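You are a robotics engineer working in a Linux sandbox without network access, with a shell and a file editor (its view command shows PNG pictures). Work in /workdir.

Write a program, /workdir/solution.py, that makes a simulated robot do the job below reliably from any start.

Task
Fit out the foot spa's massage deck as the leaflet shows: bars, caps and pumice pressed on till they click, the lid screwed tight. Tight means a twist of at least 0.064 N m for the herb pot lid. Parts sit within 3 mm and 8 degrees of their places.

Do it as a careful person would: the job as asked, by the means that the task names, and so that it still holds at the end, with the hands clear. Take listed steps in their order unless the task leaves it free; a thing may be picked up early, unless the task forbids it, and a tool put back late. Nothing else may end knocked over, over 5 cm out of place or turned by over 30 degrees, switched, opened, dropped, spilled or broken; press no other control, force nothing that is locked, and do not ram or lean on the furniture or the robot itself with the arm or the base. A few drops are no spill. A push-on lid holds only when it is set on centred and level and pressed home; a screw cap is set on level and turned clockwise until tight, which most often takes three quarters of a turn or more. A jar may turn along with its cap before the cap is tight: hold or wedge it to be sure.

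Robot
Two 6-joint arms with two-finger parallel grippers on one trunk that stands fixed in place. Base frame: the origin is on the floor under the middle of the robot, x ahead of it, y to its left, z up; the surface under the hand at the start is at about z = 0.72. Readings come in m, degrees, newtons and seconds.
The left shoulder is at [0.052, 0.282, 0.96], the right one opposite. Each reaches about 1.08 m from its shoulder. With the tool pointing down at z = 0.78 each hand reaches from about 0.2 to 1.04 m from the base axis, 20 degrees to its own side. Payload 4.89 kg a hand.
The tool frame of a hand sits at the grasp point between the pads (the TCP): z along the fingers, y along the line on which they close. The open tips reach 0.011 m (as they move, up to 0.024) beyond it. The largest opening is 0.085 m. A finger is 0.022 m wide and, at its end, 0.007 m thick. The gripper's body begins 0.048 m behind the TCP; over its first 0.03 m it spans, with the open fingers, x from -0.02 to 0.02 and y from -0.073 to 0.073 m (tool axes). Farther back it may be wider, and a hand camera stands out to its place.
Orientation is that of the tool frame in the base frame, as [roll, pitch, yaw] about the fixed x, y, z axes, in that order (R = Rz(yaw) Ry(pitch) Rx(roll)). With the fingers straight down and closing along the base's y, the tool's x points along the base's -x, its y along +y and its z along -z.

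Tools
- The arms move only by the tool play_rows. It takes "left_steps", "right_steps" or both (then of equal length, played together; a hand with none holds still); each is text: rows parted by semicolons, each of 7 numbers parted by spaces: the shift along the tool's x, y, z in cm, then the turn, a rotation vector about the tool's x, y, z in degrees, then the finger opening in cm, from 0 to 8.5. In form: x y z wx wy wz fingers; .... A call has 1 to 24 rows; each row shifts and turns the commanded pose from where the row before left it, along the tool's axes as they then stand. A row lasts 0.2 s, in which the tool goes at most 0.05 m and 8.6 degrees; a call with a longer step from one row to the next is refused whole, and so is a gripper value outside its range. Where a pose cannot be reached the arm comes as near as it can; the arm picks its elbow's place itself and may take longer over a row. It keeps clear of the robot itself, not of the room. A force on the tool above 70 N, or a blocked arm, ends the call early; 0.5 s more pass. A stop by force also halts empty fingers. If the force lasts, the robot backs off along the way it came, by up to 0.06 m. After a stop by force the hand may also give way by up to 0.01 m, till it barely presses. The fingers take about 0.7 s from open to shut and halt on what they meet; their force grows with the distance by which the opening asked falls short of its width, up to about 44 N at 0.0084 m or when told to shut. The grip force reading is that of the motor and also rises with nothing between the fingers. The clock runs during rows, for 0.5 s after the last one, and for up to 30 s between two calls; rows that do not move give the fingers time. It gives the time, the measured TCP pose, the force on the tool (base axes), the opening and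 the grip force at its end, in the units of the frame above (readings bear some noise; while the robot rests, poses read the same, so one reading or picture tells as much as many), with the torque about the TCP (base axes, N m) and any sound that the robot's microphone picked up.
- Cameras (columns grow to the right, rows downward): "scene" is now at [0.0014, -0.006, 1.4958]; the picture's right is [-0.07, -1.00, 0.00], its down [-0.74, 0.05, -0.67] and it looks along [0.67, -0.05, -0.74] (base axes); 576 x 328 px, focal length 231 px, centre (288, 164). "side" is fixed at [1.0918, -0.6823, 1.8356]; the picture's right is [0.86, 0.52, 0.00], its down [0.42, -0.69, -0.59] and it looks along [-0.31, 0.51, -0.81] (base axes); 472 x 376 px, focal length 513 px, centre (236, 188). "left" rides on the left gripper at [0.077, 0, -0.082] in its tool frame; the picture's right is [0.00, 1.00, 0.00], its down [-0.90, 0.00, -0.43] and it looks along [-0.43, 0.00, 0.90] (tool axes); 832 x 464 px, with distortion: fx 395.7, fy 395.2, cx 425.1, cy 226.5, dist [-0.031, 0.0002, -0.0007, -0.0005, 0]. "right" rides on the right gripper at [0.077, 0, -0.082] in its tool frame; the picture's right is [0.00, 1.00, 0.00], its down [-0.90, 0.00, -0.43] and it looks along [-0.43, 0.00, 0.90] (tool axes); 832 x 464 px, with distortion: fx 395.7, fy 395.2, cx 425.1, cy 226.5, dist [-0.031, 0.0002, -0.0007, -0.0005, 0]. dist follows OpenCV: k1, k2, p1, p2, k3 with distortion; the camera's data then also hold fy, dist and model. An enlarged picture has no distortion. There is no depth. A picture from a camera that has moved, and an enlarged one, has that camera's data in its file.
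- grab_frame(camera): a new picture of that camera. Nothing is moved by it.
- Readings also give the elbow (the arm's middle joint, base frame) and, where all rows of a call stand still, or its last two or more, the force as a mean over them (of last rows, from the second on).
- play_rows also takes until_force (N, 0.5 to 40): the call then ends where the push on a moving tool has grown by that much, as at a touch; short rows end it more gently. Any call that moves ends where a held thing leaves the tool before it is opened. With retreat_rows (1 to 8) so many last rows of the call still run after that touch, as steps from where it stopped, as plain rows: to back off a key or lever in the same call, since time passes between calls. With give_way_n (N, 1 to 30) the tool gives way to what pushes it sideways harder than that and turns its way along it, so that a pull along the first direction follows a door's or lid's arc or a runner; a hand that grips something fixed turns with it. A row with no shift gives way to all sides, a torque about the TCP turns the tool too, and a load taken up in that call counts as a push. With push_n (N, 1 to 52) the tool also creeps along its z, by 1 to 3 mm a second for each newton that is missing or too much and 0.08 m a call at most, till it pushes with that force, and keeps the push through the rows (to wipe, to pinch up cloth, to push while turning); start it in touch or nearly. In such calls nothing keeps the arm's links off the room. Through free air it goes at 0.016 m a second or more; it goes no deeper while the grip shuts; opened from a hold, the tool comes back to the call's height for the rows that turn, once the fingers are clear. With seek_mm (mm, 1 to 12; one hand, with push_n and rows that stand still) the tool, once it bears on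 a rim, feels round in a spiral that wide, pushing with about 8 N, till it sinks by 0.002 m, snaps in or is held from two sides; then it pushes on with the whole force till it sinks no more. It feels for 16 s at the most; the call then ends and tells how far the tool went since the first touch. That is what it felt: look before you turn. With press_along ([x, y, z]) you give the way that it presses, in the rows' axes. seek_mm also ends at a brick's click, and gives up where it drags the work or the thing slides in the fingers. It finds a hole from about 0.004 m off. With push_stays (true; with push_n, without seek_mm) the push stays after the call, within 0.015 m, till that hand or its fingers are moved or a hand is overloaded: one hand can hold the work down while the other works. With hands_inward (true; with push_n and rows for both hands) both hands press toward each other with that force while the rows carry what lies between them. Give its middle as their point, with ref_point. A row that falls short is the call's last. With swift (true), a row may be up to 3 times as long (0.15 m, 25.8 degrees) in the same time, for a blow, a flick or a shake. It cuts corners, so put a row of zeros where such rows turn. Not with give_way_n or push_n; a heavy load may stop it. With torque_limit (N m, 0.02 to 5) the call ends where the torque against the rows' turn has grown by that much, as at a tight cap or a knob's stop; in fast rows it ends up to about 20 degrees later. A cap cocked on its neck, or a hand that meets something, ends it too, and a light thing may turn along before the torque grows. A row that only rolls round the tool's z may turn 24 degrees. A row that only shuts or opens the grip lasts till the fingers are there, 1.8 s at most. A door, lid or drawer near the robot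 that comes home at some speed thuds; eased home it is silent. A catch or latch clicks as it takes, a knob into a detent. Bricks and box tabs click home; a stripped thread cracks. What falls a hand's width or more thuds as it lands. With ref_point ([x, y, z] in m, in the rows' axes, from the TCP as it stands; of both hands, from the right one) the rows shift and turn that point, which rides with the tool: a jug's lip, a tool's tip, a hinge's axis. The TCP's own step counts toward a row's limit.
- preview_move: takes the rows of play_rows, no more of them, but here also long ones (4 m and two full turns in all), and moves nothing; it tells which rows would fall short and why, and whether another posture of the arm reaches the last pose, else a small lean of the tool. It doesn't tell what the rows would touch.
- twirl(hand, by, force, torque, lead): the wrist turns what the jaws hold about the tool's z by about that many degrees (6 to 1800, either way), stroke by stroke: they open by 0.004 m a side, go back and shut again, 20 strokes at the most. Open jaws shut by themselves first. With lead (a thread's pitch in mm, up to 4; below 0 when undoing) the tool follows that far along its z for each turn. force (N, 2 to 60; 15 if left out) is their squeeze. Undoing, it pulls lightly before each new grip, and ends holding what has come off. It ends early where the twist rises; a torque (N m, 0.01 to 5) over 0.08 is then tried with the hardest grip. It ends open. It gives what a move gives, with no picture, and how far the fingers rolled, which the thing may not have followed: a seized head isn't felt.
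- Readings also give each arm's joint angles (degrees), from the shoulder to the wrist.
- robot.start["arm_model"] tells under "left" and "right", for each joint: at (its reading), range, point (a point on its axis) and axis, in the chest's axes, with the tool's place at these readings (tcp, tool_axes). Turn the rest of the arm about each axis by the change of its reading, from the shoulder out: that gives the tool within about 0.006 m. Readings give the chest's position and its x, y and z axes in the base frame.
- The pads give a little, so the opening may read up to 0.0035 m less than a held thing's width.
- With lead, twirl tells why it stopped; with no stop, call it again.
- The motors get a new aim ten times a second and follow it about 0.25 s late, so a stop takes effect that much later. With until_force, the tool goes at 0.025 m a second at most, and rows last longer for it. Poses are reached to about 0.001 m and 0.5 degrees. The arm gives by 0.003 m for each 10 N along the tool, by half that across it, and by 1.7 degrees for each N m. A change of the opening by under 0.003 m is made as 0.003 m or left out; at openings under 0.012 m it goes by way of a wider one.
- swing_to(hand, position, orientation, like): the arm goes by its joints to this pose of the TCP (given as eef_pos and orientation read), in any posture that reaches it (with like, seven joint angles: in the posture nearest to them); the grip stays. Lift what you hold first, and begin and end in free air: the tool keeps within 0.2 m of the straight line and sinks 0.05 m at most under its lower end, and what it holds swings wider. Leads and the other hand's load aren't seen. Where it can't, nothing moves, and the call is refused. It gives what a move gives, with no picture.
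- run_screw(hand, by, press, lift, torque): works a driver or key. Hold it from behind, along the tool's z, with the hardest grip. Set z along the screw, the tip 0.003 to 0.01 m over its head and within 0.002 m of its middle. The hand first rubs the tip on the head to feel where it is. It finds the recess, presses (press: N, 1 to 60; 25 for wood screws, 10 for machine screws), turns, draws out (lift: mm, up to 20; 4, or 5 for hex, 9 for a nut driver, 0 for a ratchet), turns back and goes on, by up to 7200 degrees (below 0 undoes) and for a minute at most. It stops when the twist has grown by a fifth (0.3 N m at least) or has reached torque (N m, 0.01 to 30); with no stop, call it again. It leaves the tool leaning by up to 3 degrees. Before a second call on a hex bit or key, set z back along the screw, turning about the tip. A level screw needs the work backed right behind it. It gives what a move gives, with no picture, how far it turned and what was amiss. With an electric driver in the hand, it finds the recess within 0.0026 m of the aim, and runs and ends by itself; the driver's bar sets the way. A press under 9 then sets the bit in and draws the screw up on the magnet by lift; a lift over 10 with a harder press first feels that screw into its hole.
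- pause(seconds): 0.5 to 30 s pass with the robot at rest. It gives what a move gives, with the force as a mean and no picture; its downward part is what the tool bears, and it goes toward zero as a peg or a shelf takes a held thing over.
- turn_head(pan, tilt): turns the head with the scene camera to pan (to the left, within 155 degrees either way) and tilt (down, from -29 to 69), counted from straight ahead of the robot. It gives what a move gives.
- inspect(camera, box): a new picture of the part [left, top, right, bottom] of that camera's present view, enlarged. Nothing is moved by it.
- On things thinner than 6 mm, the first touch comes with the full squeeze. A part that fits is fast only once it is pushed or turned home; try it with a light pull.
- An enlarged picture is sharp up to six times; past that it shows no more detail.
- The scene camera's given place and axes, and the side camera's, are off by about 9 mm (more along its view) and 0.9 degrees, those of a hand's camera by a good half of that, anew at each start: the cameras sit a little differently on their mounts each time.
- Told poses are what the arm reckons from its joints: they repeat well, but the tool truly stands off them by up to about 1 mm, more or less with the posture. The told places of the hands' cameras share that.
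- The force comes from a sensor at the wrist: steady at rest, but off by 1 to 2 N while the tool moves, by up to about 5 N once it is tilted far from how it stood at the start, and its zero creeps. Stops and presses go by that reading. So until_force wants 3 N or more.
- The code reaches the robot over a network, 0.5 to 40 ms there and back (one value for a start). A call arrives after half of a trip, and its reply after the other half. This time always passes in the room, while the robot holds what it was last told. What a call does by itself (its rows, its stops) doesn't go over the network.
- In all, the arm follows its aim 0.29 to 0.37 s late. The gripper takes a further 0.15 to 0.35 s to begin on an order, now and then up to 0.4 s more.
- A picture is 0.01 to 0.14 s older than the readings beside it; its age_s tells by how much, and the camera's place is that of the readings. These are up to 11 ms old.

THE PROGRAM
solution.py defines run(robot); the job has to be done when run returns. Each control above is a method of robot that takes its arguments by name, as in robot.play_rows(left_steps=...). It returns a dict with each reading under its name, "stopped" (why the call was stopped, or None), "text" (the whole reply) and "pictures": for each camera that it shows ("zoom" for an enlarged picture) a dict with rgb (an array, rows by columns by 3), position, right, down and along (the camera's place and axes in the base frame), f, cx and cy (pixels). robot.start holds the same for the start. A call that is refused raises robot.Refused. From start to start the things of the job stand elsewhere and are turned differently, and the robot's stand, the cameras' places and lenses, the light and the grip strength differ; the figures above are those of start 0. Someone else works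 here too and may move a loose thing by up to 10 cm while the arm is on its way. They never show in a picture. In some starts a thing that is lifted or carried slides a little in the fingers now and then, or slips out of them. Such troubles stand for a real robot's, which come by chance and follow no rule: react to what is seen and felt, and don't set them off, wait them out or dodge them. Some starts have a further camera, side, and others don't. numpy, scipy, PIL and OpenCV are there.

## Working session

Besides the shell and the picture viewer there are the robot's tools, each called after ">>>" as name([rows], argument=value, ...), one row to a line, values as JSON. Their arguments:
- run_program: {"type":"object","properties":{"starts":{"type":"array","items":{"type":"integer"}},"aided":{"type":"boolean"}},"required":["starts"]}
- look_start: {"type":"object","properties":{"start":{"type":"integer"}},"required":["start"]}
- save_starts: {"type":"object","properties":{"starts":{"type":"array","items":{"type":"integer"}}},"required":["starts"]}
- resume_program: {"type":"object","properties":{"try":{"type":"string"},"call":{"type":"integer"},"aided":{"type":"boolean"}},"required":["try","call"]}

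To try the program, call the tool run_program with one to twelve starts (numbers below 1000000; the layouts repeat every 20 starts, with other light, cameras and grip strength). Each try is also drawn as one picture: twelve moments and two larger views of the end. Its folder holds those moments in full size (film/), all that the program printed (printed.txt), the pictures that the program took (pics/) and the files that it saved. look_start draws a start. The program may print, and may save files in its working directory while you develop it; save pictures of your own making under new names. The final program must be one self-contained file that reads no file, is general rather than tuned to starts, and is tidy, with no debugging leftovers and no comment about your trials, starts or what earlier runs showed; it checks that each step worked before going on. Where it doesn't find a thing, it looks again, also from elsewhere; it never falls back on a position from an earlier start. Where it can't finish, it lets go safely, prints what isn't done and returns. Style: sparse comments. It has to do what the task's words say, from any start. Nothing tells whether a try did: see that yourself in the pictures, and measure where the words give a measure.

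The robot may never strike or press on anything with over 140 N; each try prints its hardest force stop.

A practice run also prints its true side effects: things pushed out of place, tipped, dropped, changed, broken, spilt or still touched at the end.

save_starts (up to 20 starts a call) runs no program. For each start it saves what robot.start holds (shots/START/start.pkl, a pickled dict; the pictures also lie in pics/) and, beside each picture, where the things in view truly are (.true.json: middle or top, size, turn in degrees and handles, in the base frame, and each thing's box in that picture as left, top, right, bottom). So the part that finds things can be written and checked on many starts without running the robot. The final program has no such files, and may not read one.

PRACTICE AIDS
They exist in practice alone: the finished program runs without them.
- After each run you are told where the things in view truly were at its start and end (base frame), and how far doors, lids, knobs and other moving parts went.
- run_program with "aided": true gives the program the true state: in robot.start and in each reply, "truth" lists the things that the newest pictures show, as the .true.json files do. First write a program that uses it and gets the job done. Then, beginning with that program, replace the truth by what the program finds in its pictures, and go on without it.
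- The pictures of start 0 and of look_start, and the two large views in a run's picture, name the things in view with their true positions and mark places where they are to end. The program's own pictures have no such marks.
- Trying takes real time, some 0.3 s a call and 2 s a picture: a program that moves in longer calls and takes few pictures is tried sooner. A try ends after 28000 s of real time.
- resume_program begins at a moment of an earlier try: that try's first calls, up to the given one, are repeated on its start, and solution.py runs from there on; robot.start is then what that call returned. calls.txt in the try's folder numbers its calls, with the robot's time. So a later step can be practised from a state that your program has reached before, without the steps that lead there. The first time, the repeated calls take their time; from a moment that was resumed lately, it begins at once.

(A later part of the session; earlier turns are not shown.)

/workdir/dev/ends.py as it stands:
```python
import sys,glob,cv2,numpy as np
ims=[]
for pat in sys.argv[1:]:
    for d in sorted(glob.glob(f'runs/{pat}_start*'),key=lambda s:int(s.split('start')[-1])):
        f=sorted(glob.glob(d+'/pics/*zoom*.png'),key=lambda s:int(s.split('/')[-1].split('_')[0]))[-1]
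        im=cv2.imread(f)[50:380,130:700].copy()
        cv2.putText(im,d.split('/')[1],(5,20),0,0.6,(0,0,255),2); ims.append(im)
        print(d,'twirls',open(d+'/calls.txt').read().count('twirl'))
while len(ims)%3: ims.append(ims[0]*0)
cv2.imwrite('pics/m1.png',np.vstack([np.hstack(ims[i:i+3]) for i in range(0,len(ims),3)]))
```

>>> run_program(starts=[48,49,50,51,52,53,54,55,56,57,58,59])

```text
start 48: the program ran to its end; ended at 1004 s after 491 calls; force stops 0; side effects: none; picture: runs/030_start48/film.png
truly, at the start (base frame, m): ribbed roller middle [0.765, 0.255, 0.741], turned -90.0 degrees; studded roller middle [0.765, 0.135, 0.741], turned -90.0 degrees; ribbed roller middle [0.765, 0.195, 0.741], turned -90.0 degrees; ribbed roller middle [0.655, 0.195, 0.741], turned -90.0 degrees; studded roller middle [0.6, 0.413, 0.733], turned -76.0 degrees; ribbed roller middle [0.655, 0.135, 0.741], turned -90.0 degrees; heel disc middle [0.535, 0.24, 0.734], turned -83.0 degrees; toe pad middle [0.79, -0.274, 0.736], turned -5.0 degrees; heel disc middle [0.517, 0.153, 0.734], turned 54.0 degrees; toe pad middle [0.796, -0.399, 0.736], turned 66.0 degrees; herb basket middle [0.67, -0.315, 0.743], turned -177.0 degrees; pressed herb block middle [0.726, -0.343, 0.74], turned -100.0 degrees; keeper bar middle [0.544, 0.025, 0.733], turned -96.0 degrees; keeper bar middle [0.502, 0.015, 0.733], turned -89.0 degrees; keeper bar middle [0.502, -0.165, 0.733], turned -89.0 degrees; disc cap middle [0.564, -0.072, 0.735], turned -79.0 degrees
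truly, at the end (base frame, m): ribbed roller middle [0.656, -0.004, 0.759], turned -90.0 degrees; studded roller middle [0.656, -0.05, 0.759], turned -90.0 degrees; ribbed roller middle [0.736, -0.096, 0.759], turned -90.0 degrees; ribbed roller middle [0.736, -0.004, 0.759], turned -90.0 degrees; studded roller middle [0.735, -0.051, 0.759], turned -90.0 degrees; ribbed roller middle [0.655, -0.096, 0.759], turned -90.0 degrees; heel disc middle [0.742, 0.058, 0.748], turned -83.0 degrees; toe pad middle [0.762, -0.157, 0.75], turned -90.0 degrees; heel disc middle [0.649, 0.058, 0.748], turned 53.0 degrees; toe pad middle [0.63, -0.157, 0.75], turned -90.0 degrees; herb basket middle [0.696, -0.191, 0.757], turned -177.0 degrees; pressed herb block middle [0.696, -0.191, 0.766], turned -100.0 degrees; keeper bar middle [0.616, -0.051, 0.772], turned -90.0 degrees; keeper bar middle [0.696, -0.05, 0.772], turned -90.0 degrees; keeper bar middle [0.776, -0.05, 0.772], turned -90.0 degrees; disc cap middle [0.742, 0.058, 0.763], turned -80.0 degrees
Setback: the ribbed roller has slid in the fingers.
Setback: the keeper bar has slid in the fingers.
Setback: the left arm was stopped: stopped in row 7 (left hand): the held thing left the tool.
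Setback: a finger met something at the heel disc.
The deck is fitted out.

start 49: the program ran to its end; ended at 793 s after 393 calls; force stops 0; side effects: none; picture: runs/030_start49/film.png
truly, at the start (base frame, m): ribbed roller middle [0.857, 0.317, 0.741], turned -126.0 degrees; studded roller middle [0.815, 0.185, 0.741], turned -90.0 degrees; ribbed roller middle [0.815, 0.245, 0.741], turned -90.0 degrees; ribbed roller middle [0.705, 0.245, 0.741], turned -90.0 degrees; studded roller middle [0.654, 0.323, 0.741], turned 154.0 degrees; ribbed roller middle [0.705, 0.185, 0.741], turned -90.0 degrees; heel disc middle [0.585, 0.29, 0.734], turned -83.0 degrees; toe pad middle [0.57, -0.253, 0.736], turned -12.0 degrees; heel disc middle [0.558, 0.204, 0.734], turned 156.0 degrees; toe pad middle [0.547, -0.322, 0.736], turned -131.0 degrees; herb basket middle [0.805, -0.222, 0.743], turned -92.0 degrees; pressed herb block middle [0.741, -0.276, 0.74], turned 28.0 degrees; keeper bar middle [0.605, 0.065, 0.733], turned -89.0 degrees; keeper bar middle [0.552, 0.065, 0.733], turned -89.0 degrees; keeper bar middle [0.552, -0.115, 0.733], turned -89.0 degrees; disc cap middle [0.605, -0.07, 0.735], turned -91.0 degrees
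truly, at the end (base frame, m): ribbed roller middle [0.705, 0.046, 0.759], turned -90.0 degrees; studded roller middle [0.785, -0.001, 0.759], turned -90.0 degrees; ribbed roller middle [0.785, -0.046, 0.759], turned -90.0 degrees; ribbed roller middle [0.785, 0.046, 0.759], turned -90.0 degrees; studded roller middle [0.704, -0.001, 0.759], turned 90.0 degrees; ribbed roller middle [0.704, -0.046, 0.759], turned -90.0 degrees; heel disc middle [0.699, 0.108, 0.748], turned -84.0 degrees; toe pad middle [0.677, -0.107, 0.75], turned 90.0 degrees; heel disc middle [0.791, 0.107, 0.748], turned 156.0 degrees; toe pad middle [0.811, -0.107, 0.75], turned 90.0 degrees; herb basket middle [0.745, -0.141, 0.757], turned -91.0 degrees; pressed herb block middle [0.744, -0.141, 0.766], turned 29.0 degrees; keeper bar middle [0.825, -0.001, 0.772], turned 90.0 degrees; keeper bar middle [0.745, 0.0, 0.772], turned 90.0 degrees; keeper bar middle [0.665, 0.0, 0.772], turned 90.0 degrees; disc cap middle [0.791, 0.107, 0.763], turned -91.0 degrees
Setback: the left arm was stopped: stopped in row 3 (left hand): the held thing left the tool.
The deck is fitted out.

start 50: the program ran to its end; ended at 810 s after 411 calls; force stops 0; side effects: none; picture: runs/030_start50/film.png
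truly, at the start (base frame, m): ribbed roller middle [0.865, 0.255, 0.741], turned -90.0 degrees; studded roller middle [0.865, 0.135, 0.741], turned -90.0 degrees; ribbed roller middle [0.865, 0.195, 0.741], turned -90.0 degrees; ribbed roller middle [0.755, 0.195, 0.741], turned -90.0 degrees; studded roller middle [0.755, 0.255, 0.741], turned -90.0 degrees; ribbed roller middle [0.755, 0.135, 0.741], turned -90.0 degrees; heel disc middle [0.644, 0.229, 0.734], turned -163.0 degrees; toe pad middle [0.73, -0.266, 0.736], turned 18.0 degrees; heel disc middle [0.67, 0.155, 0.734], turned 90.0 degrees; toe pad middle [0.6, -0.291, 0.736], turned 108.0 degrees; herb basket middle [0.62, -0.36, 0.743], turned -9.0 degrees; pressed herb block middle [0.81, -0.261, 0.74], turned 67.0 degrees; keeper bar middle [0.655, 0.015, 0.733], turned -89.0 degrees; keeper bar middle [0.602, 0.015, 0.733], turned -89.0 degrees; keeper bar middle [0.602, -0.165, 0.733], turned -89.0 degrees; disc cap middle [0.664, -0.133, 0.735], turned -43.0 degrees
truly, at the end (base frame, m): ribbed roller middle [0.835, -0.005, 0.759], turned -90.0 degrees; studded roller middle [0.756, -0.05, 0.759], turned -90.0 degrees; ribbed roller middle [0.755, -0.096, 0.759], turned -91.0 degrees; ribbed roller middle [0.835, -0.096, 0.759], turned -90.0 degrees; studded roller middle [0.835, -0.051, 0.759], turned -90.0 degrees; ribbed roller middle [0.755, -0.004, 0.759], turned -90.0 degrees; heel disc middle [0.841, 0.058, 0.748], turned -164.0 degrees; toe pad middle [0.86, -0.158, 0.75], turned 90.0 degrees; heel disc middle [0.749, 0.059, 0.748], turned 90.0 degrees; toe pad middle [0.727, -0.156, 0.75], turned -90.0 degrees; herb basket middle [0.794, -0.191, 0.757], turned -14.0 degrees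; pressed herb block middle [0.794, -0.191, 0.766], turned 66.0 degrees; keeper bar middle [0.875, -0.051, 0.772], turned 90.0 degrees; keeper bar middle [0.715, -0.049, 0.772], turned -90.0 degrees; keeper bar middle [0.795, -0.05, 0.772], turned -90.0 degrees; disc cap middle [0.75, 0.058, 0.763], turned -44.0 degrees
Setback: the right arm was stopped: stopped in row 1 (right hand): the held thing left the tool.
The deck is fitted out.

start 51: the program ran to its end; ended at 885 s after 424 calls; force stops 0; side effects: none; picture: runs/030_start51/film.png
truly, at the start (base frame, m): ribbed roller middle [0.865, 0.155, 0.741], turned -90.0 degrees; studded roller middle [0.865, 0.035, 0.741], turned -90.0 degrees; ribbed roller middle [0.865, 0.095, 0.741], turned -90.0 degrees; ribbed roller middle [0.755, 0.095, 0.741], turned -90.0 degrees; studded roller middle [0.755, 0.155, 0.741], turned -90.0 degrees; ribbed roller middle [0.755, 0.035, 0.741], turned -90.0 degrees; heel disc middle [0.635, 0.14, 0.734], turned -83.0 degrees; toe pad middle [0.751, -0.468, 0.736], turned -21.0 degrees; heel disc middle [0.635, 0.055, 0.734], turned -89.0 degrees; toe pad middle [0.875, -0.465, 0.736], turned -95.0 degrees; herb basket middle [0.824, -0.382, 0.743], turned -173.0 degrees; pressed herb block middle [0.611, -0.479, 0.74], turned -121.0 degrees; keeper bar middle [0.655, -0.085, 0.733], turned -89.0 degrees; keeper bar middle [0.602, -0.085, 0.733], turned -89.0 degrees; keeper bar middle [0.602, -0.265, 0.733], turned -89.0 degrees; disc cap middle [0.655, -0.22, 0.735], turned -91.0 degrees
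truly, at the end (base frame, m): ribbed roller middle [0.755, -0.104, 0.759], turned -90.0 degrees; studded roller middle [0.834, -0.15, 0.759], turned -90.0 degrees; ribbed roller middle [0.754, -0.196, 0.759], turned -90.0 degrees; ribbed roller middle [0.836, -0.196, 0.759], turned -90.0 degrees; studded roller middle [0.755, -0.15, 0.759], turned -90.0 degrees; ribbed roller middle [0.836, -0.104, 0.759], turned -90.0 degrees; heel disc middle [0.749, -0.042, 0.748], turned -83.0 degrees; toe pad middle [0.861, -0.257, 0.75], turned -90.0 degrees; heel disc middle [0.842, -0.042, 0.748], turned -89.0 degrees; toe pad middle [0.729, -0.257, 0.75], turned 90.0 degrees; herb basket middle [0.795, -0.291, 0.757], turned -173.0 degrees; pressed herb block middle [0.795, -0.291, 0.766], turned -122.0 degrees; keeper bar middle [0.875, -0.15, 0.772], turned -90.0 degrees; keeper bar middle [0.795, -0.15, 0.772], turned -90.0 degrees; keeper bar middle [0.715, -0.15, 0.772], turned -90.0 degrees; disc cap middle [0.841, -0.042, 0.763], turned -91.0 degrees
Setback: a finger met something at the keeper bar.
The deck is fitted out.

start 52: the program ran to its end; ended at 832 s after 410 calls; force stops 0; side effects: none; picture: runs/030_start52/film.png
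truly, at the start (base frame, m): ribbed roller middle [0.665, 0.155, 0.741], turned -90.0 degrees; studded roller middle [0.665, 0.035, 0.741], turned -90.0 degrees; ribbed roller middle [0.665, 0.095, 0.741], turned -90.0 degrees; ribbed roller middle [0.555, 0.095, 0.741], turned -90.0 degrees; studded roller middle [0.555, 0.155, 0.741], turned -90.0 degrees; ribbed roller middle [0.555, 0.035, 0.741], turned -90.0 degrees; heel disc middle [0.435, 0.14, 0.734], turned -83.0 degrees; toe pad middle [0.681, -0.455, 0.736], turned -152.0 degrees; heel disc middle [0.435, 0.055, 0.734], turned -89.0 degrees; toe pad middle [0.527, -0.472, 0.736], turned -75.0 degrees; herb basket middle [0.442, -0.402, 0.743], turned -99.0 degrees; pressed herb block middle [0.63, -0.368, 0.74], turned 138.0 degrees; keeper bar middle [0.455, -0.085, 0.733], turned -89.0 degrees; keeper bar middle [0.402, -0.085, 0.733], turned -89.0 degrees; keeper bar middle [0.402, -0.265, 0.733], turned -89.0 degrees; disc cap middle [0.459, -0.316, 0.735], turned 98.0 degrees
truly, at the end (base frame, m): ribbed roller middle [0.636, -0.105, 0.759], turned -90.0 degrees; studded roller middle [0.555, -0.151, 0.759], turned 90.0 degrees; ribbed roller middle [0.555, -0.197, 0.759], turned -90.0 degrees; ribbed roller middle [0.634, -0.197, 0.759], turned -90.0 degrees; studded roller middle [0.634, -0.151, 0.759], turned -90.0 degrees; ribbed roller middle [0.554, -0.104, 0.759], turned -90.0 degrees; heel disc middle [0.642, -0.043, 0.748], turned -83.0 degrees; toe pad middle [0.66, -0.258, 0.75], turned 90.0 degrees; heel disc middle [0.549, -0.043, 0.748], turned -89.0 degrees; toe pad middle [0.528, -0.257, 0.75], turned -90.0 degrees; herb basket middle [0.595, -0.291, 0.757], turned -99.0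 degrees; pressed herb block middle [0.594, -0.291, 0.766], turned 140.0 degrees; keeper bar middle [0.675, -0.151, 0.772], turned -90.0 degrees; keeper bar middle [0.595, -0.15, 0.772], turned -90.0 degrees; keeper bar middle [0.515, -0.15, 0.772], turned -90.0 degrees; disc cap middle [0.549, -0.042, 0.763], turned 98.0 degrees
Setback: the left arm was stopped: stopped in row 3 (left hand): the held thing left the tool.
Setback: the left arm was stopped: stopped in row 9 (left hand): the held thing left the tool.
The deck is fitted out.

start 53: the program ran to its end; ended at 1019 s after 498 calls; force stops 0; side effects: none; picture: runs/030_start53/film.png
truly, at the start (base frame, m): ribbed roller middle [0.715, 0.105, 0.741], turned -90.0 degrees; studded roller middle [0.715, -0.015, 0.741], turned -90.0 degrees; ribbed roller middle [0.715, 0.045, 0.741], turned -90.0 degrees; ribbed roller middle [0.605, 0.045, 0.741], turned -90.0 degrees; studded roller middle [0.573, 0.123, 0.742], turned 32.0 degrees; ribbed roller middle [0.605, -0.015, 0.741], turned -90.0 degrees; heel disc middle [0.462, 0.086, 0.734], turned 130.0 degrees; toe pad middle [0.76, -0.423, 0.736], turned 128.0 degrees; heel disc middle [0.505, 0.0, 0.734], turned -93.0 degrees; toe pad middle [0.58, -0.517, 0.736], turned 147.0 degrees; herb basket middle [0.67, -0.445, 0.743], turned 175.0 degrees; pressed herb block middle [0.465, -0.452, 0.74], turned 62.0 degrees; keeper bar middle [0.505, -0.135, 0.733], turned -89.0 degrees; keeper bar middle [0.452, -0.135, 0.733], turned -89.0 degrees; keeper bar middle [0.452, -0.315, 0.733], turned -89.0 degrees; disc cap middle [0.498, -0.244, 0.735], turned -126.0 degrees
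truly, at the end (base frame, m): ribbed roller middle [0.605, -0.246, 0.759], turned -90.0 degrees; studded roller middle [0.686, -0.2, 0.759], turned -90.0 degrees; ribbed roller middle [0.686, -0.154, 0.759], turned -90.0 degrees; ribbed roller middle [0.606, -0.154, 0.759], turned -90.0 degrees; studded roller middle [0.605, -0.199, 0.759], turned 90.0 degrees; ribbed roller middle [0.685, -0.246, 0.759], turned -90.0 degrees; heel disc middle [0.6, -0.091, 0.748], turned 133.0 degrees; toe pad middle [0.579, -0.307, 0.75], turned 90.0 degrees; heel disc middle [0.691, -0.092, 0.748], turned -93.0 degrees; toe pad middle [0.711, -0.307, 0.75], turned 90.0 degrees; herb basket middle [0.645, -0.341, 0.757], turned 175.0 degrees; pressed herb block middle [0.646, -0.341, 0.766], turned 60.0 degrees; keeper bar middle [0.725, -0.2, 0.772], turned 90.0 degrees; keeper bar middle [0.645, -0.2, 0.772], turned -90.0 degrees; keeper bar middle [0.565, -0.2, 0.772], turned -90.0 degrees; disc cap middle [0.6, -0.092, 0.763], turned -123.0 degrees
Setback: the left arm was stopped: stopped in row 7 (left hand): the held thing left the tool.
Setback: the right arm was stopped: stopped in row 3 (right hand): the held thing left the tool.
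Setback: the right arm was stopped: stopped in row 8 (right hand): the held thing left the tool.
Setback: the toe pad has slid in the fingers.
The deck is fitted out.

start 54: the program ran to its end; ended at 757 s after 365 calls; force stops 0; side effects: none; picture: runs/030_start54/film.png
truly, at the start (base frame, m): ribbed roller middle [0.765, 0.305, 0.741], turned -90.0 degrees; studded roller middle [0.765, 0.185, 0.741], turned -90.0 degrees; ribbed roller middle [0.765, 0.245, 0.741], turned -90.0 degrees; ribbed roller middle [0.655, 0.245, 0.741], turned -90.0 degrees; studded roller middle [0.655, 0.305, 0.741], turned -90.0 degrees; ribbed roller middle [0.6, 0.183, 0.741], turned 76.0 degrees; heel disc middle [0.57, 0.281, 0.734], turned 86.0 degrees; toe pad middle [0.813, -0.232, 0.736], turned 16.0 degrees; heel disc middle [0.516, 0.21, 0.734], turned -78.0 degrees; toe pad middle [0.766, -0.347, 0.736], turned 9.0 degrees; herb basket middle [0.702, -0.331, 0.743], turned -42.0 degrees; pressed herb block middle [0.635, -0.316, 0.74], turned -158.0 degrees; keeper bar middle [0.555, 0.065, 0.733], turned -89.0 degrees; keeper bar middle [0.502, 0.065, 0.733], turned -89.0 degrees; keeper bar middle [0.502, -0.115, 0.733], turned -89.0 degrees; disc cap middle [0.54, -0.065, 0.735], turned 159.0 degrees
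truly, at the end (base frame, m): ribbed roller middle [0.655, -0.046, 0.759], turned -90.0 degrees; studded roller middle [0.655, -0.001, 0.759], turned -90.0 degrees; ribbed roller middle [0.735, 0.045, 0.759], turned -90.0 degrees; ribbed roller middle [0.735, -0.046, 0.759], turned -90.0 degrees; studded roller middle [0.735, -0.001, 0.759], turned -90.0 degrees; ribbed roller middle [0.655, 0.046, 0.759], turned 90.0 degrees; heel disc middle [0.649, 0.108, 0.748], turned 86.0 degrees; toe pad middle [0.629, -0.107, 0.75], turned -90.0 degrees; heel disc middle [0.741, 0.108, 0.748], turned -77.0 degrees; toe pad middle [0.762, -0.107, 0.75], turned -90.0 degrees; herb basket middle [0.695, -0.141, 0.757], turned -42.0 degrees; pressed herb block middle [0.696, -0.141, 0.766], turned -158.0 degrees; keeper bar middle [0.775, 0.0, 0.772], turned -90.0 degrees; keeper bar middle [0.695, 0.0, 0.772], turned -90.0 degrees; keeper bar middle [0.615, 0.0, 0.772], turned -90.0 degrees; disc cap middle [0.741, 0.108, 0.763], turned 158.0 degrees
The deck is fitted out.

start 55: the program ran to its end; ended at 924 s after 461 calls; force stops 0; side effects: none; picture: runs/030_start55/film.png
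truly, at the start (base frame, m): ribbed roller middle [0.815, 0.205, 0.741], turned -90.0 degrees; studded roller middle [0.815, 0.085, 0.741], turned -90.0 degrees; ribbed roller middle [0.815, 0.145, 0.741], turned -90.0 degrees; ribbed roller middle [0.705, 0.145, 0.741], turned -90.0 degrees; studded roller middle [0.705, 0.205, 0.741], turned -90.0 degrees; ribbed roller middle [0.705, 0.085, 0.741], turned -90.0 degrees; heel disc middle [0.585, 0.19, 0.734], turned -83.0 degrees; toe pad middle [0.569, -0.341, 0.736], turned 115.0 degrees; heel disc middle [0.585, 0.105, 0.734], turned -89.0 degrees; toe pad middle [0.851, -0.371, 0.736], turned -147.0 degrees; herb basket middle [0.838, -0.436, 0.743], turned 23.0 degrees; pressed herb block middle [0.672, -0.445, 0.74], turned 113.0 degrees; keeper bar middle [0.605, -0.035, 0.733], turned -89.0 degrees; keeper bar middle [0.556, -0.049, 0.733], turned -88.0 degrees; keeper bar middle [0.552, -0.215, 0.733], turned -89.0 degrees; disc cap middle [0.591, -0.268, 0.735], turned -103.0 degrees
truly, at the end (base frame, m): ribbed roller middle [0.786, -0.054, 0.759], turned -90.0 degrees; studded roller middle [0.706, -0.1, 0.759], turned -90.0 degrees; ribbed roller middle [0.706, -0.053, 0.759], turned -90.0 degrees; ribbed roller middle [0.706, -0.146, 0.759], turned -90.0 degrees; studded roller middle [0.785, -0.1, 0.759], turned -90.0 degrees; ribbed roller middle [0.786, -0.146, 0.759], turned -90.0 degrees; heel disc middle [0.791, 0.008, 0.748], turned -84.0 degrees; toe pad middle [0.678, -0.207, 0.75], turned 90.0 degrees; heel disc middle [0.699, 0.009, 0.748], turned -89.0 degrees; toe pad middle [0.81, -0.207, 0.75], turned 90.0 degrees; herb basket middle [0.745, -0.241, 0.757], turned 23.0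 degrees; pressed herb block middle [0.745, -0.242, 0.766], turned 112.0 degrees; keeper bar middle [0.745, -0.1, 0.772], turned -90.0 degrees; keeper bar middle [0.825, -0.1, 0.772], turned -90.0 degrees; keeper bar middle [0.665, -0.1, 0.772], turned -90.0 degrees; disc cap middle [0.699, 0.008, 0.763], turned -102.0 degrees
Setback: the left arm was stopped: stopped in row 10 (left hand): the held thing left the tool.
Setback: the right arm was stopped: stopped in row 3 (right hand): the held thing left the tool.
Setback: the toe pad has slid in the fingers.
Setback: the right arm was stopped: stopped in row 4 (right hand): the held thing left the tool.
The deck is fitted out.

start 56: the program ran to its end; ended at 795 s after 388 calls; force stops 0; side effects: none; picture: runs/030_start56/film.png
truly, at the start (base frame, m): ribbed roller middle [0.815, 0.305, 0.741], turned -90.0 degrees; studded roller middle [0.815, 0.185, 0.741], turned -90.0 degrees; ribbed roller middle [0.815, 0.245, 0.741], turned -90.0 degrees; ribbed roller middle [0.705, 0.245, 0.741], turned -90.0 degrees; studded roller middle [0.705, 0.305, 0.741], turned -90.0 degrees; ribbed roller middle [0.705, 0.185, 0.741], turned -90.0 degrees; heel disc middle [0.585, 0.29, 0.734], turned -83.0 degrees; toe pad middle [0.851, -0.219, 0.736], turned 169.0 degrees; heel disc middle [0.56, 0.213, 0.734], turned 38.0 degrees; toe pad middle [0.863, -0.303, 0.736], turned -80.0 degrees; herb basket middle [0.643, -0.327, 0.743], turned 127.0 degrees; pressed herb block middle [0.706, -0.336, 0.74], turned 83.0 degrees; keeper bar middle [0.605, 0.065, 0.733], turned -89.0 degrees; keeper bar middle [0.552, 0.065, 0.733], turned -89.0 degrees; keeper bar middle [0.552, -0.115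, 0.733], turned -89.0 degrees; disc cap middle [0.621, -0.08, 0.735], turned -43.0 degrees
truly, at the end (base frame, m): ribbed roller middle [0.785, -0.046, 0.759], turned -90.0 degrees; studded roller middle [0.705, 0.001, 0.759], turned -90.0 degrees; ribbed roller middle [0.786, 0.046, 0.759], turned -90.0 degrees; ribbed roller middle [0.705, -0.045, 0.759], turned -90.0 degrees; studded roller middle [0.785, 0.0, 0.759], turned -90.0 degrees; ribbed roller middle [0.706, 0.047, 0.759], turned -90.0 degrees; heel disc middle [0.792, 0.109, 0.748], turned -83.0 degrees; toe pad middle [0.811, -0.106, 0.75], turned 90.0 degrees; heel disc middle [0.699, 0.108, 0.748], turned 38.0 degrees; toe pad middle [0.678, -0.106, 0.75], turned -90.0 degrees; herb basket middle [0.745, -0.141, 0.757], turned 127.0 degrees; pressed herb block middle [0.745, -0.141, 0.766], turned 82.0 degrees; keeper bar middle [0.825, 0.0, 0.772], turned 90.0 degrees; keeper bar middle [0.665, 0.0, 0.772], turned 90.0 degrees; keeper bar middle [0.745, 0.0, 0.772], turned 90.0 degrees; disc cap middle [0.699, 0.108, 0.763], turned -43.0 degrees
The deck is fitted out.

start 57: the program ran to its end; ended at 909 s after 458 calls; force stops 0; side effects: none; picture: runs/030_start57/film.png
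truly, at the start (base frame, m): ribbed roller middle [0.815, 0.114, 0.741], turned 132.0 degrees; studded roller middle [0.765, -0.015, 0.741], turned -90.0 degrees; ribbed roller middle [0.765, 0.045, 0.741], turned -90.0 degrees; ribbed roller middle [0.655, 0.045, 0.741], turned -90.0 degrees; studded roller middle [0.655, 0.105, 0.741], turned -90.0 degrees; ribbed roller middle [0.655, -0.015, 0.741], turned -90.0 degrees; heel disc middle [0.535, 0.09, 0.734], turned -83.0 degrees; toe pad middle [0.747, -0.418, 0.736], turned -126.0 degrees; heel disc middle [0.512, -0.003, 0.734], turned 35.0 degrees; toe pad middle [0.775, -0.515, 0.736], turned -95.0 degrees; herb basket middle [0.598, -0.427, 0.743], turned 172.0 degrees; pressed herb block middle [0.525, -0.434, 0.74], turned -47.0 degrees; keeper bar middle [0.555, -0.135, 0.733], turned -89.0 degrees; keeper bar middle [0.502, -0.135, 0.733], turned -89.0 degrees; keeper bar middle [0.502, -0.315, 0.733], turned -89.0 degrees; disc cap middle [0.592, 0.007, 0.735], turned 68.0 degrees
truly, at the end (base frame, m): ribbed roller middle [0.734, -0.245, 0.759], turned 90.0 degrees; studded roller middle [0.734, -0.2, 0.759], turned -90.0 degrees; ribbed roller middle [0.654, -0.153, 0.759], turned -90.0 degrees; ribbed roller middle [0.735, -0.154, 0.759], turned -90.0 degrees; studded roller middle [0.654, -0.2, 0.759], turned -90.0 degrees; ribbed roller middle [0.655, -0.246, 0.759], turned -90.0 degrees; heel disc middle [0.649, -0.091, 0.748], turned -83.0 degrees; toe pad middle [0.759, -0.307, 0.75], turned -90.0 degrees; heel disc middle [0.741, -0.091, 0.748], turned 35.0 degrees; toe pad middle [0.628, -0.306, 0.75], turned 90.0 degrees; herb basket middle [0.694, -0.341, 0.757], turned 171.0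 degrees; pressed herb block middle [0.694, -0.341, 0.766], turned -49.0 degrees; keeper bar middle [0.775, -0.2, 0.772], turned 90.0 degrees; keeper bar middle [0.615, -0.199, 0.772], turned 90.0 degrees; keeper bar middle [0.695, -0.2, 0.772], turned 90.0 degrees; disc cap middle [0.649, -0.091, 0.763], turned 68.0 degrees
Setback: the pumice does not go into its seat.
The deck is fitted out.

start 58: the program ran to its end; ended at 781 s after 404 calls; force stops 0; side effects: none; picture: runs/030_start58/film.png
truly, at the start (base frame, m): ribbed roller middle [0.765, 0.205, 0.741], turned -90.0 degrees; studded roller middle [0.765, 0.085, 0.741], turned -90.0 degrees; ribbed roller middle [0.765, 0.145, 0.741], turned -90.0 degrees; ribbed roller middle [0.655, 0.145, 0.741], turned -90.0 degrees; studded roller middle [0.655, 0.205, 0.741], turned -90.0 degrees; ribbed roller middle [0.672, 0.085, 0.741], turned -87.0 degrees; heel disc middle [0.535, 0.19, 0.734], turned -83.0 degrees; toe pad middle [0.597, -0.326, 0.736], turned -179.0 degrees; heel disc middle [0.562, 0.107, 0.734], turned 44.0 degrees; toe pad middle [0.537, -0.407, 0.736], turned 28.0 degrees; herb basket middle [0.685, -0.335, 0.743], turned -86.0 degrees; pressed herb block middle [0.601, -0.447, 0.74], turned -180.0 degrees; keeper bar middle [0.553, -0.048, 0.733], turned -86.0 degrees; keeper bar middle [0.502, -0.035, 0.733], turned -89.0 degrees; keeper bar middle [0.502, -0.215, 0.733], turned -89.0 degrees; disc cap middle [0.562, -0.153, 0.735], turned -47.0 degrees
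truly, at the end (base frame, m): ribbed roller middle [0.735, -0.146, 0.759], turned -90.0 degrees; studded roller middle [0.655, -0.1, 0.759], turned -90.0 degrees; ribbed roller middle [0.736, -0.054, 0.759], turned -90.0 degrees; ribbed roller middle [0.656, -0.146, 0.759], turned -90.0 degrees; studded roller middle [0.736, -0.1, 0.759], turned -90.0 degrees; ribbed roller middle [0.656, -0.054, 0.759], turned -90.0 degrees; heel disc middle [0.741, 0.008, 0.748], turned -83.0 degrees; toe pad middle [0.762, -0.207, 0.75], turned 90.0 degrees; heel disc middle [0.65, 0.008, 0.748], turned 48.0 degrees; toe pad middle [0.629, -0.208, 0.75], turned -90.0 degrees; herb basket middle [0.695, -0.241, 0.757], turned -86.0 degrees; pressed herb block middle [0.695, -0.241, 0.766], turned -180.0 degrees; keeper bar middle [0.775, -0.1, 0.772], turned -91.0 degrees; keeper bar middle [0.695, -0.1, 0.772], turned 90.0 degrees; keeper bar middle [0.615, -0.1, 0.772], turned 90.0 degrees; disc cap middle [0.742, 0.008, 0.763], turned -48.0 degrees
Setback: the left arm was stopped: stopped in row 3 (left hand): the held thing left the tool.
The deck is fitted out.

start 59: the program ran to its end; ended at 823 s after 394 calls; force stops 0; side effects: none; picture: runs/030_start59/film.png
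truly, at the start (base frame, m): ribbed roller middle [0.917, 0.267, 0.741], turned -83.0 degrees; studded roller middle [0.865, 0.135, 0.741], turned -90.0 degrees; ribbed roller middle [0.865, 0.195, 0.741], turned -90.0 degrees; ribbed roller middle [0.755, 0.195, 0.741], turned -90.0 degrees; studded roller middle [0.755, 0.255, 0.741], turned -90.0 degrees; ribbed roller middle [0.755, 0.135, 0.741], turned -90.0 degrees; heel disc middle [0.638, 0.223, 0.734], turned 172.0 degrees; toe pad middle [0.652, -0.368, 0.736], turned 16.0 degrees; heel disc middle [0.599, 0.141, 0.734], turned 14.0 degrees; toe pad middle [0.777, -0.289, 0.736], turned 168.0 degrees; herb basket middle [0.874, -0.286, 0.743], turned -55.0 degrees; pressed herb block middle [0.888, -0.395, 0.74], turned -152.0 degrees; keeper bar middle [0.655, 0.015, 0.733], turned -89.0 degrees; keeper bar middle [0.602, 0.015, 0.733], turned -89.0 degrees; keeper bar middle [0.602, -0.165, 0.733], turned -89.0 degrees; disc cap middle [0.653, -0.198, 0.735], turned 157.0 degrees
truly, at the end (base frame, m): ribbed roller middle [0.756, -0.004, 0.759], turned -90.0 degrees; studded roller middle [0.836, -0.049, 0.759], turned -90.0 degrees; ribbed roller middle [0.836, -0.004, 0.759], turned -90.0 degrees; ribbed roller middle [0.756, -0.096, 0.759], turned -90.0 degrees; studded roller middle [0.756, -0.05, 0.759], turned -90.0 degrees; ribbed roller middle [0.836, -0.096, 0.759], turned -90.0 degrees; heel disc middle [0.75, 0.058, 0.748], turned 171.0 degrees; toe pad middle [0.73, -0.156, 0.75], turned -90.0 degrees; heel disc middle [0.842, 0.059, 0.748], turned 14.0 degrees; toe pad middle [0.862, -0.157, 0.75], turned 90.0 degrees; herb basket middle [0.795, -0.191, 0.757], turned -54.0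 degrees; pressed herb block middle [0.795, -0.191, 0.766], turned -159.0 degrees; keeper bar middle [0.875, -0.05, 0.772], turned 90.0 degrees; keeper bar middle [0.795, -0.05, 0.772], turned -90.0 degrees; keeper bar middle [0.715, -0.05, 0.772], turned -90.0 degrees; disc cap middle [0.842, 0.058, 0.763], turned 157.0 degrees
Setback: the herb block is not between the fingers.
The deck is fitted out.
```

```bash
cd /workdir && python3 dev/ends.py 030 | tr '\n' ';'; echo; for d in runs/030_start*; do echo -n "$d: "; grep -B1 twirl $d/calls.txt | awk 'NR>1{printf "%s %.1fs; ", $4, $2-p} {p=$2}'; echo; done; cat runs/030_start*/printed.txt | sed -E 's/the (left|right) arm.*: the held/held/; s/the (ribbed roller|keeper bar|toe pad|heel disc|herb block|pumice)/X/' | sort | uniq -c; grep -l "left the tool" runs/030_start*/printed.txt | wc -l; cmp solution.py runs/030_start59/solution.py && echo same
```

```text
runs/030_start48 twirls 2;runs/030_start49 twirls 2;runs/030_start50 twirls 2;runs/030_start51 twirls 2;runs/030_start52 twirls 2;runs/030_start53 twirls 2;runs/030_start54 twirls 2;runs/030_start55 twirls 2;runs/030_start56 twirls 2;runs/030_start57 twirls 2;runs/030_start58 twirls 2;runs/030_start59 twirls 2;
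runs/030_start48: twirl 49.4s; twirl 12.3s; 
runs/030_start49: twirl 48.5s; twirl 12.3s; 
runs/030_start50: twirl 47.7s; twirl 12.3s; 
runs/030_start51: twirl 49.2s; twirl 13.4s; 
runs/030_start52: twirl 49.9s; twirl 13.1s; 
runs/030_start53: twirl 49.6s; twirl 12.2s; 
runs/030_start54: twirl 50.1s; twirl 12.8s; 
runs/030_start55: twirl 49.8s; twirl 13.2s; 
runs/030_start56: twirl 49.2s; twirl 13.6s; 
runs/030_start57: twirl 48.6s; twirl 12.4s; 
runs/030_start58: twirl 48.5s; twirl 12.4s; 
runs/030_start59: twirl 50.5s; twirl 13.4s; 
      1 Setback: X does not go into its seat.
      4 Setback: X has slid in the fingers.
      1 Setback: X is not between the fingers.
      2 Setback: a finger met something at X.
     12 Setback: held thing left the tool.
     12 The deck is fitted out.
7
same
```

View /workdir/pics/m1.png

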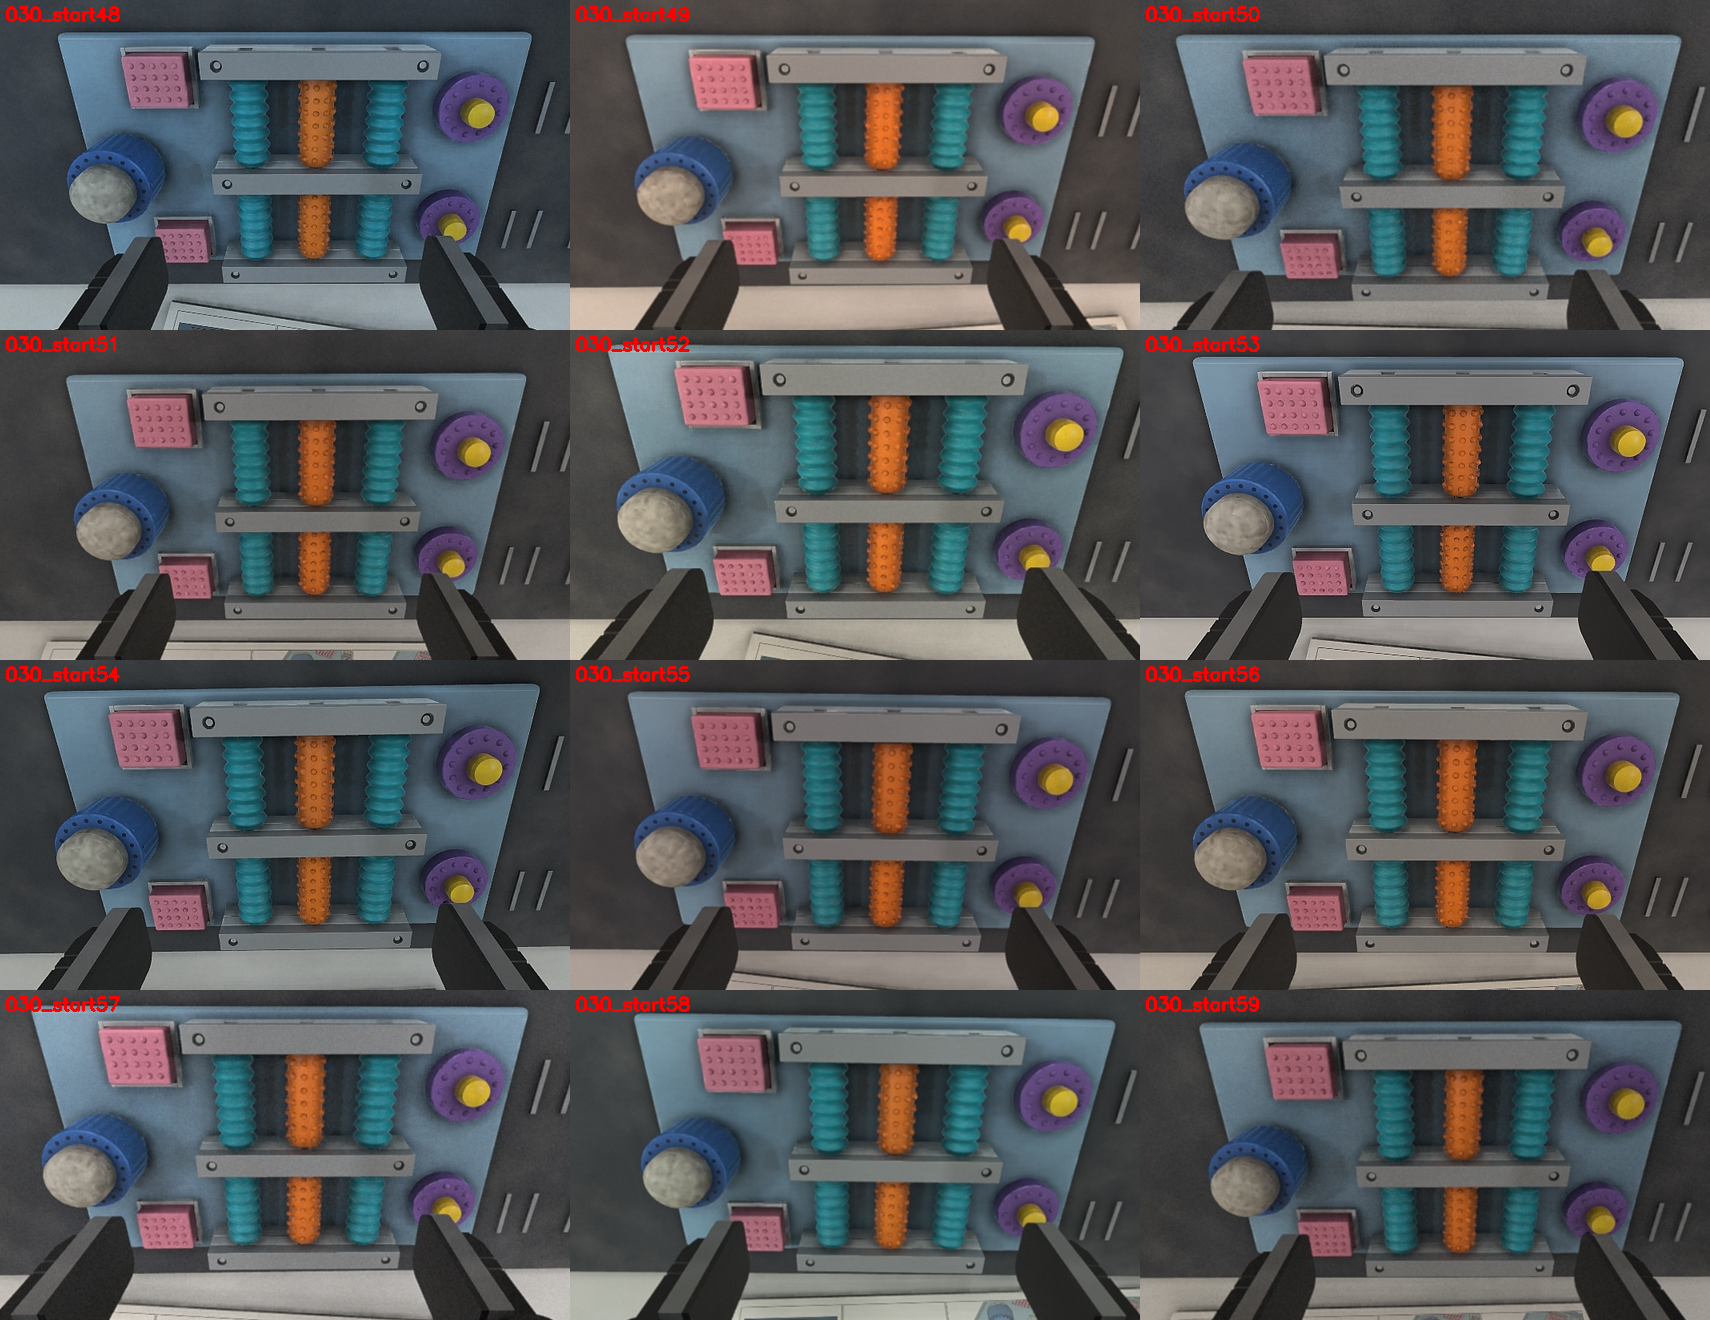

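View /workdir/runs/030_start53/film.png

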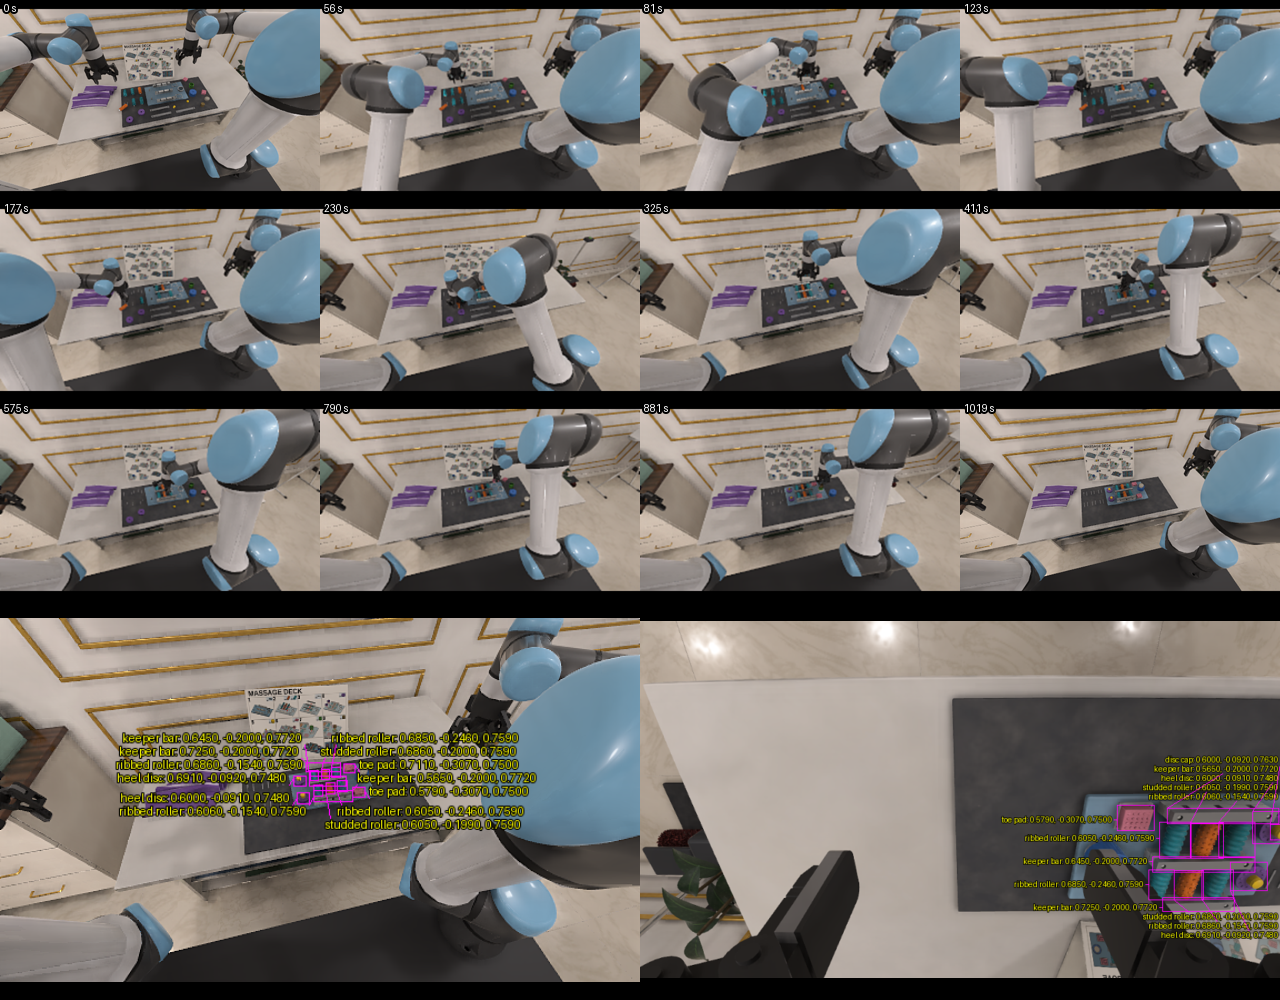

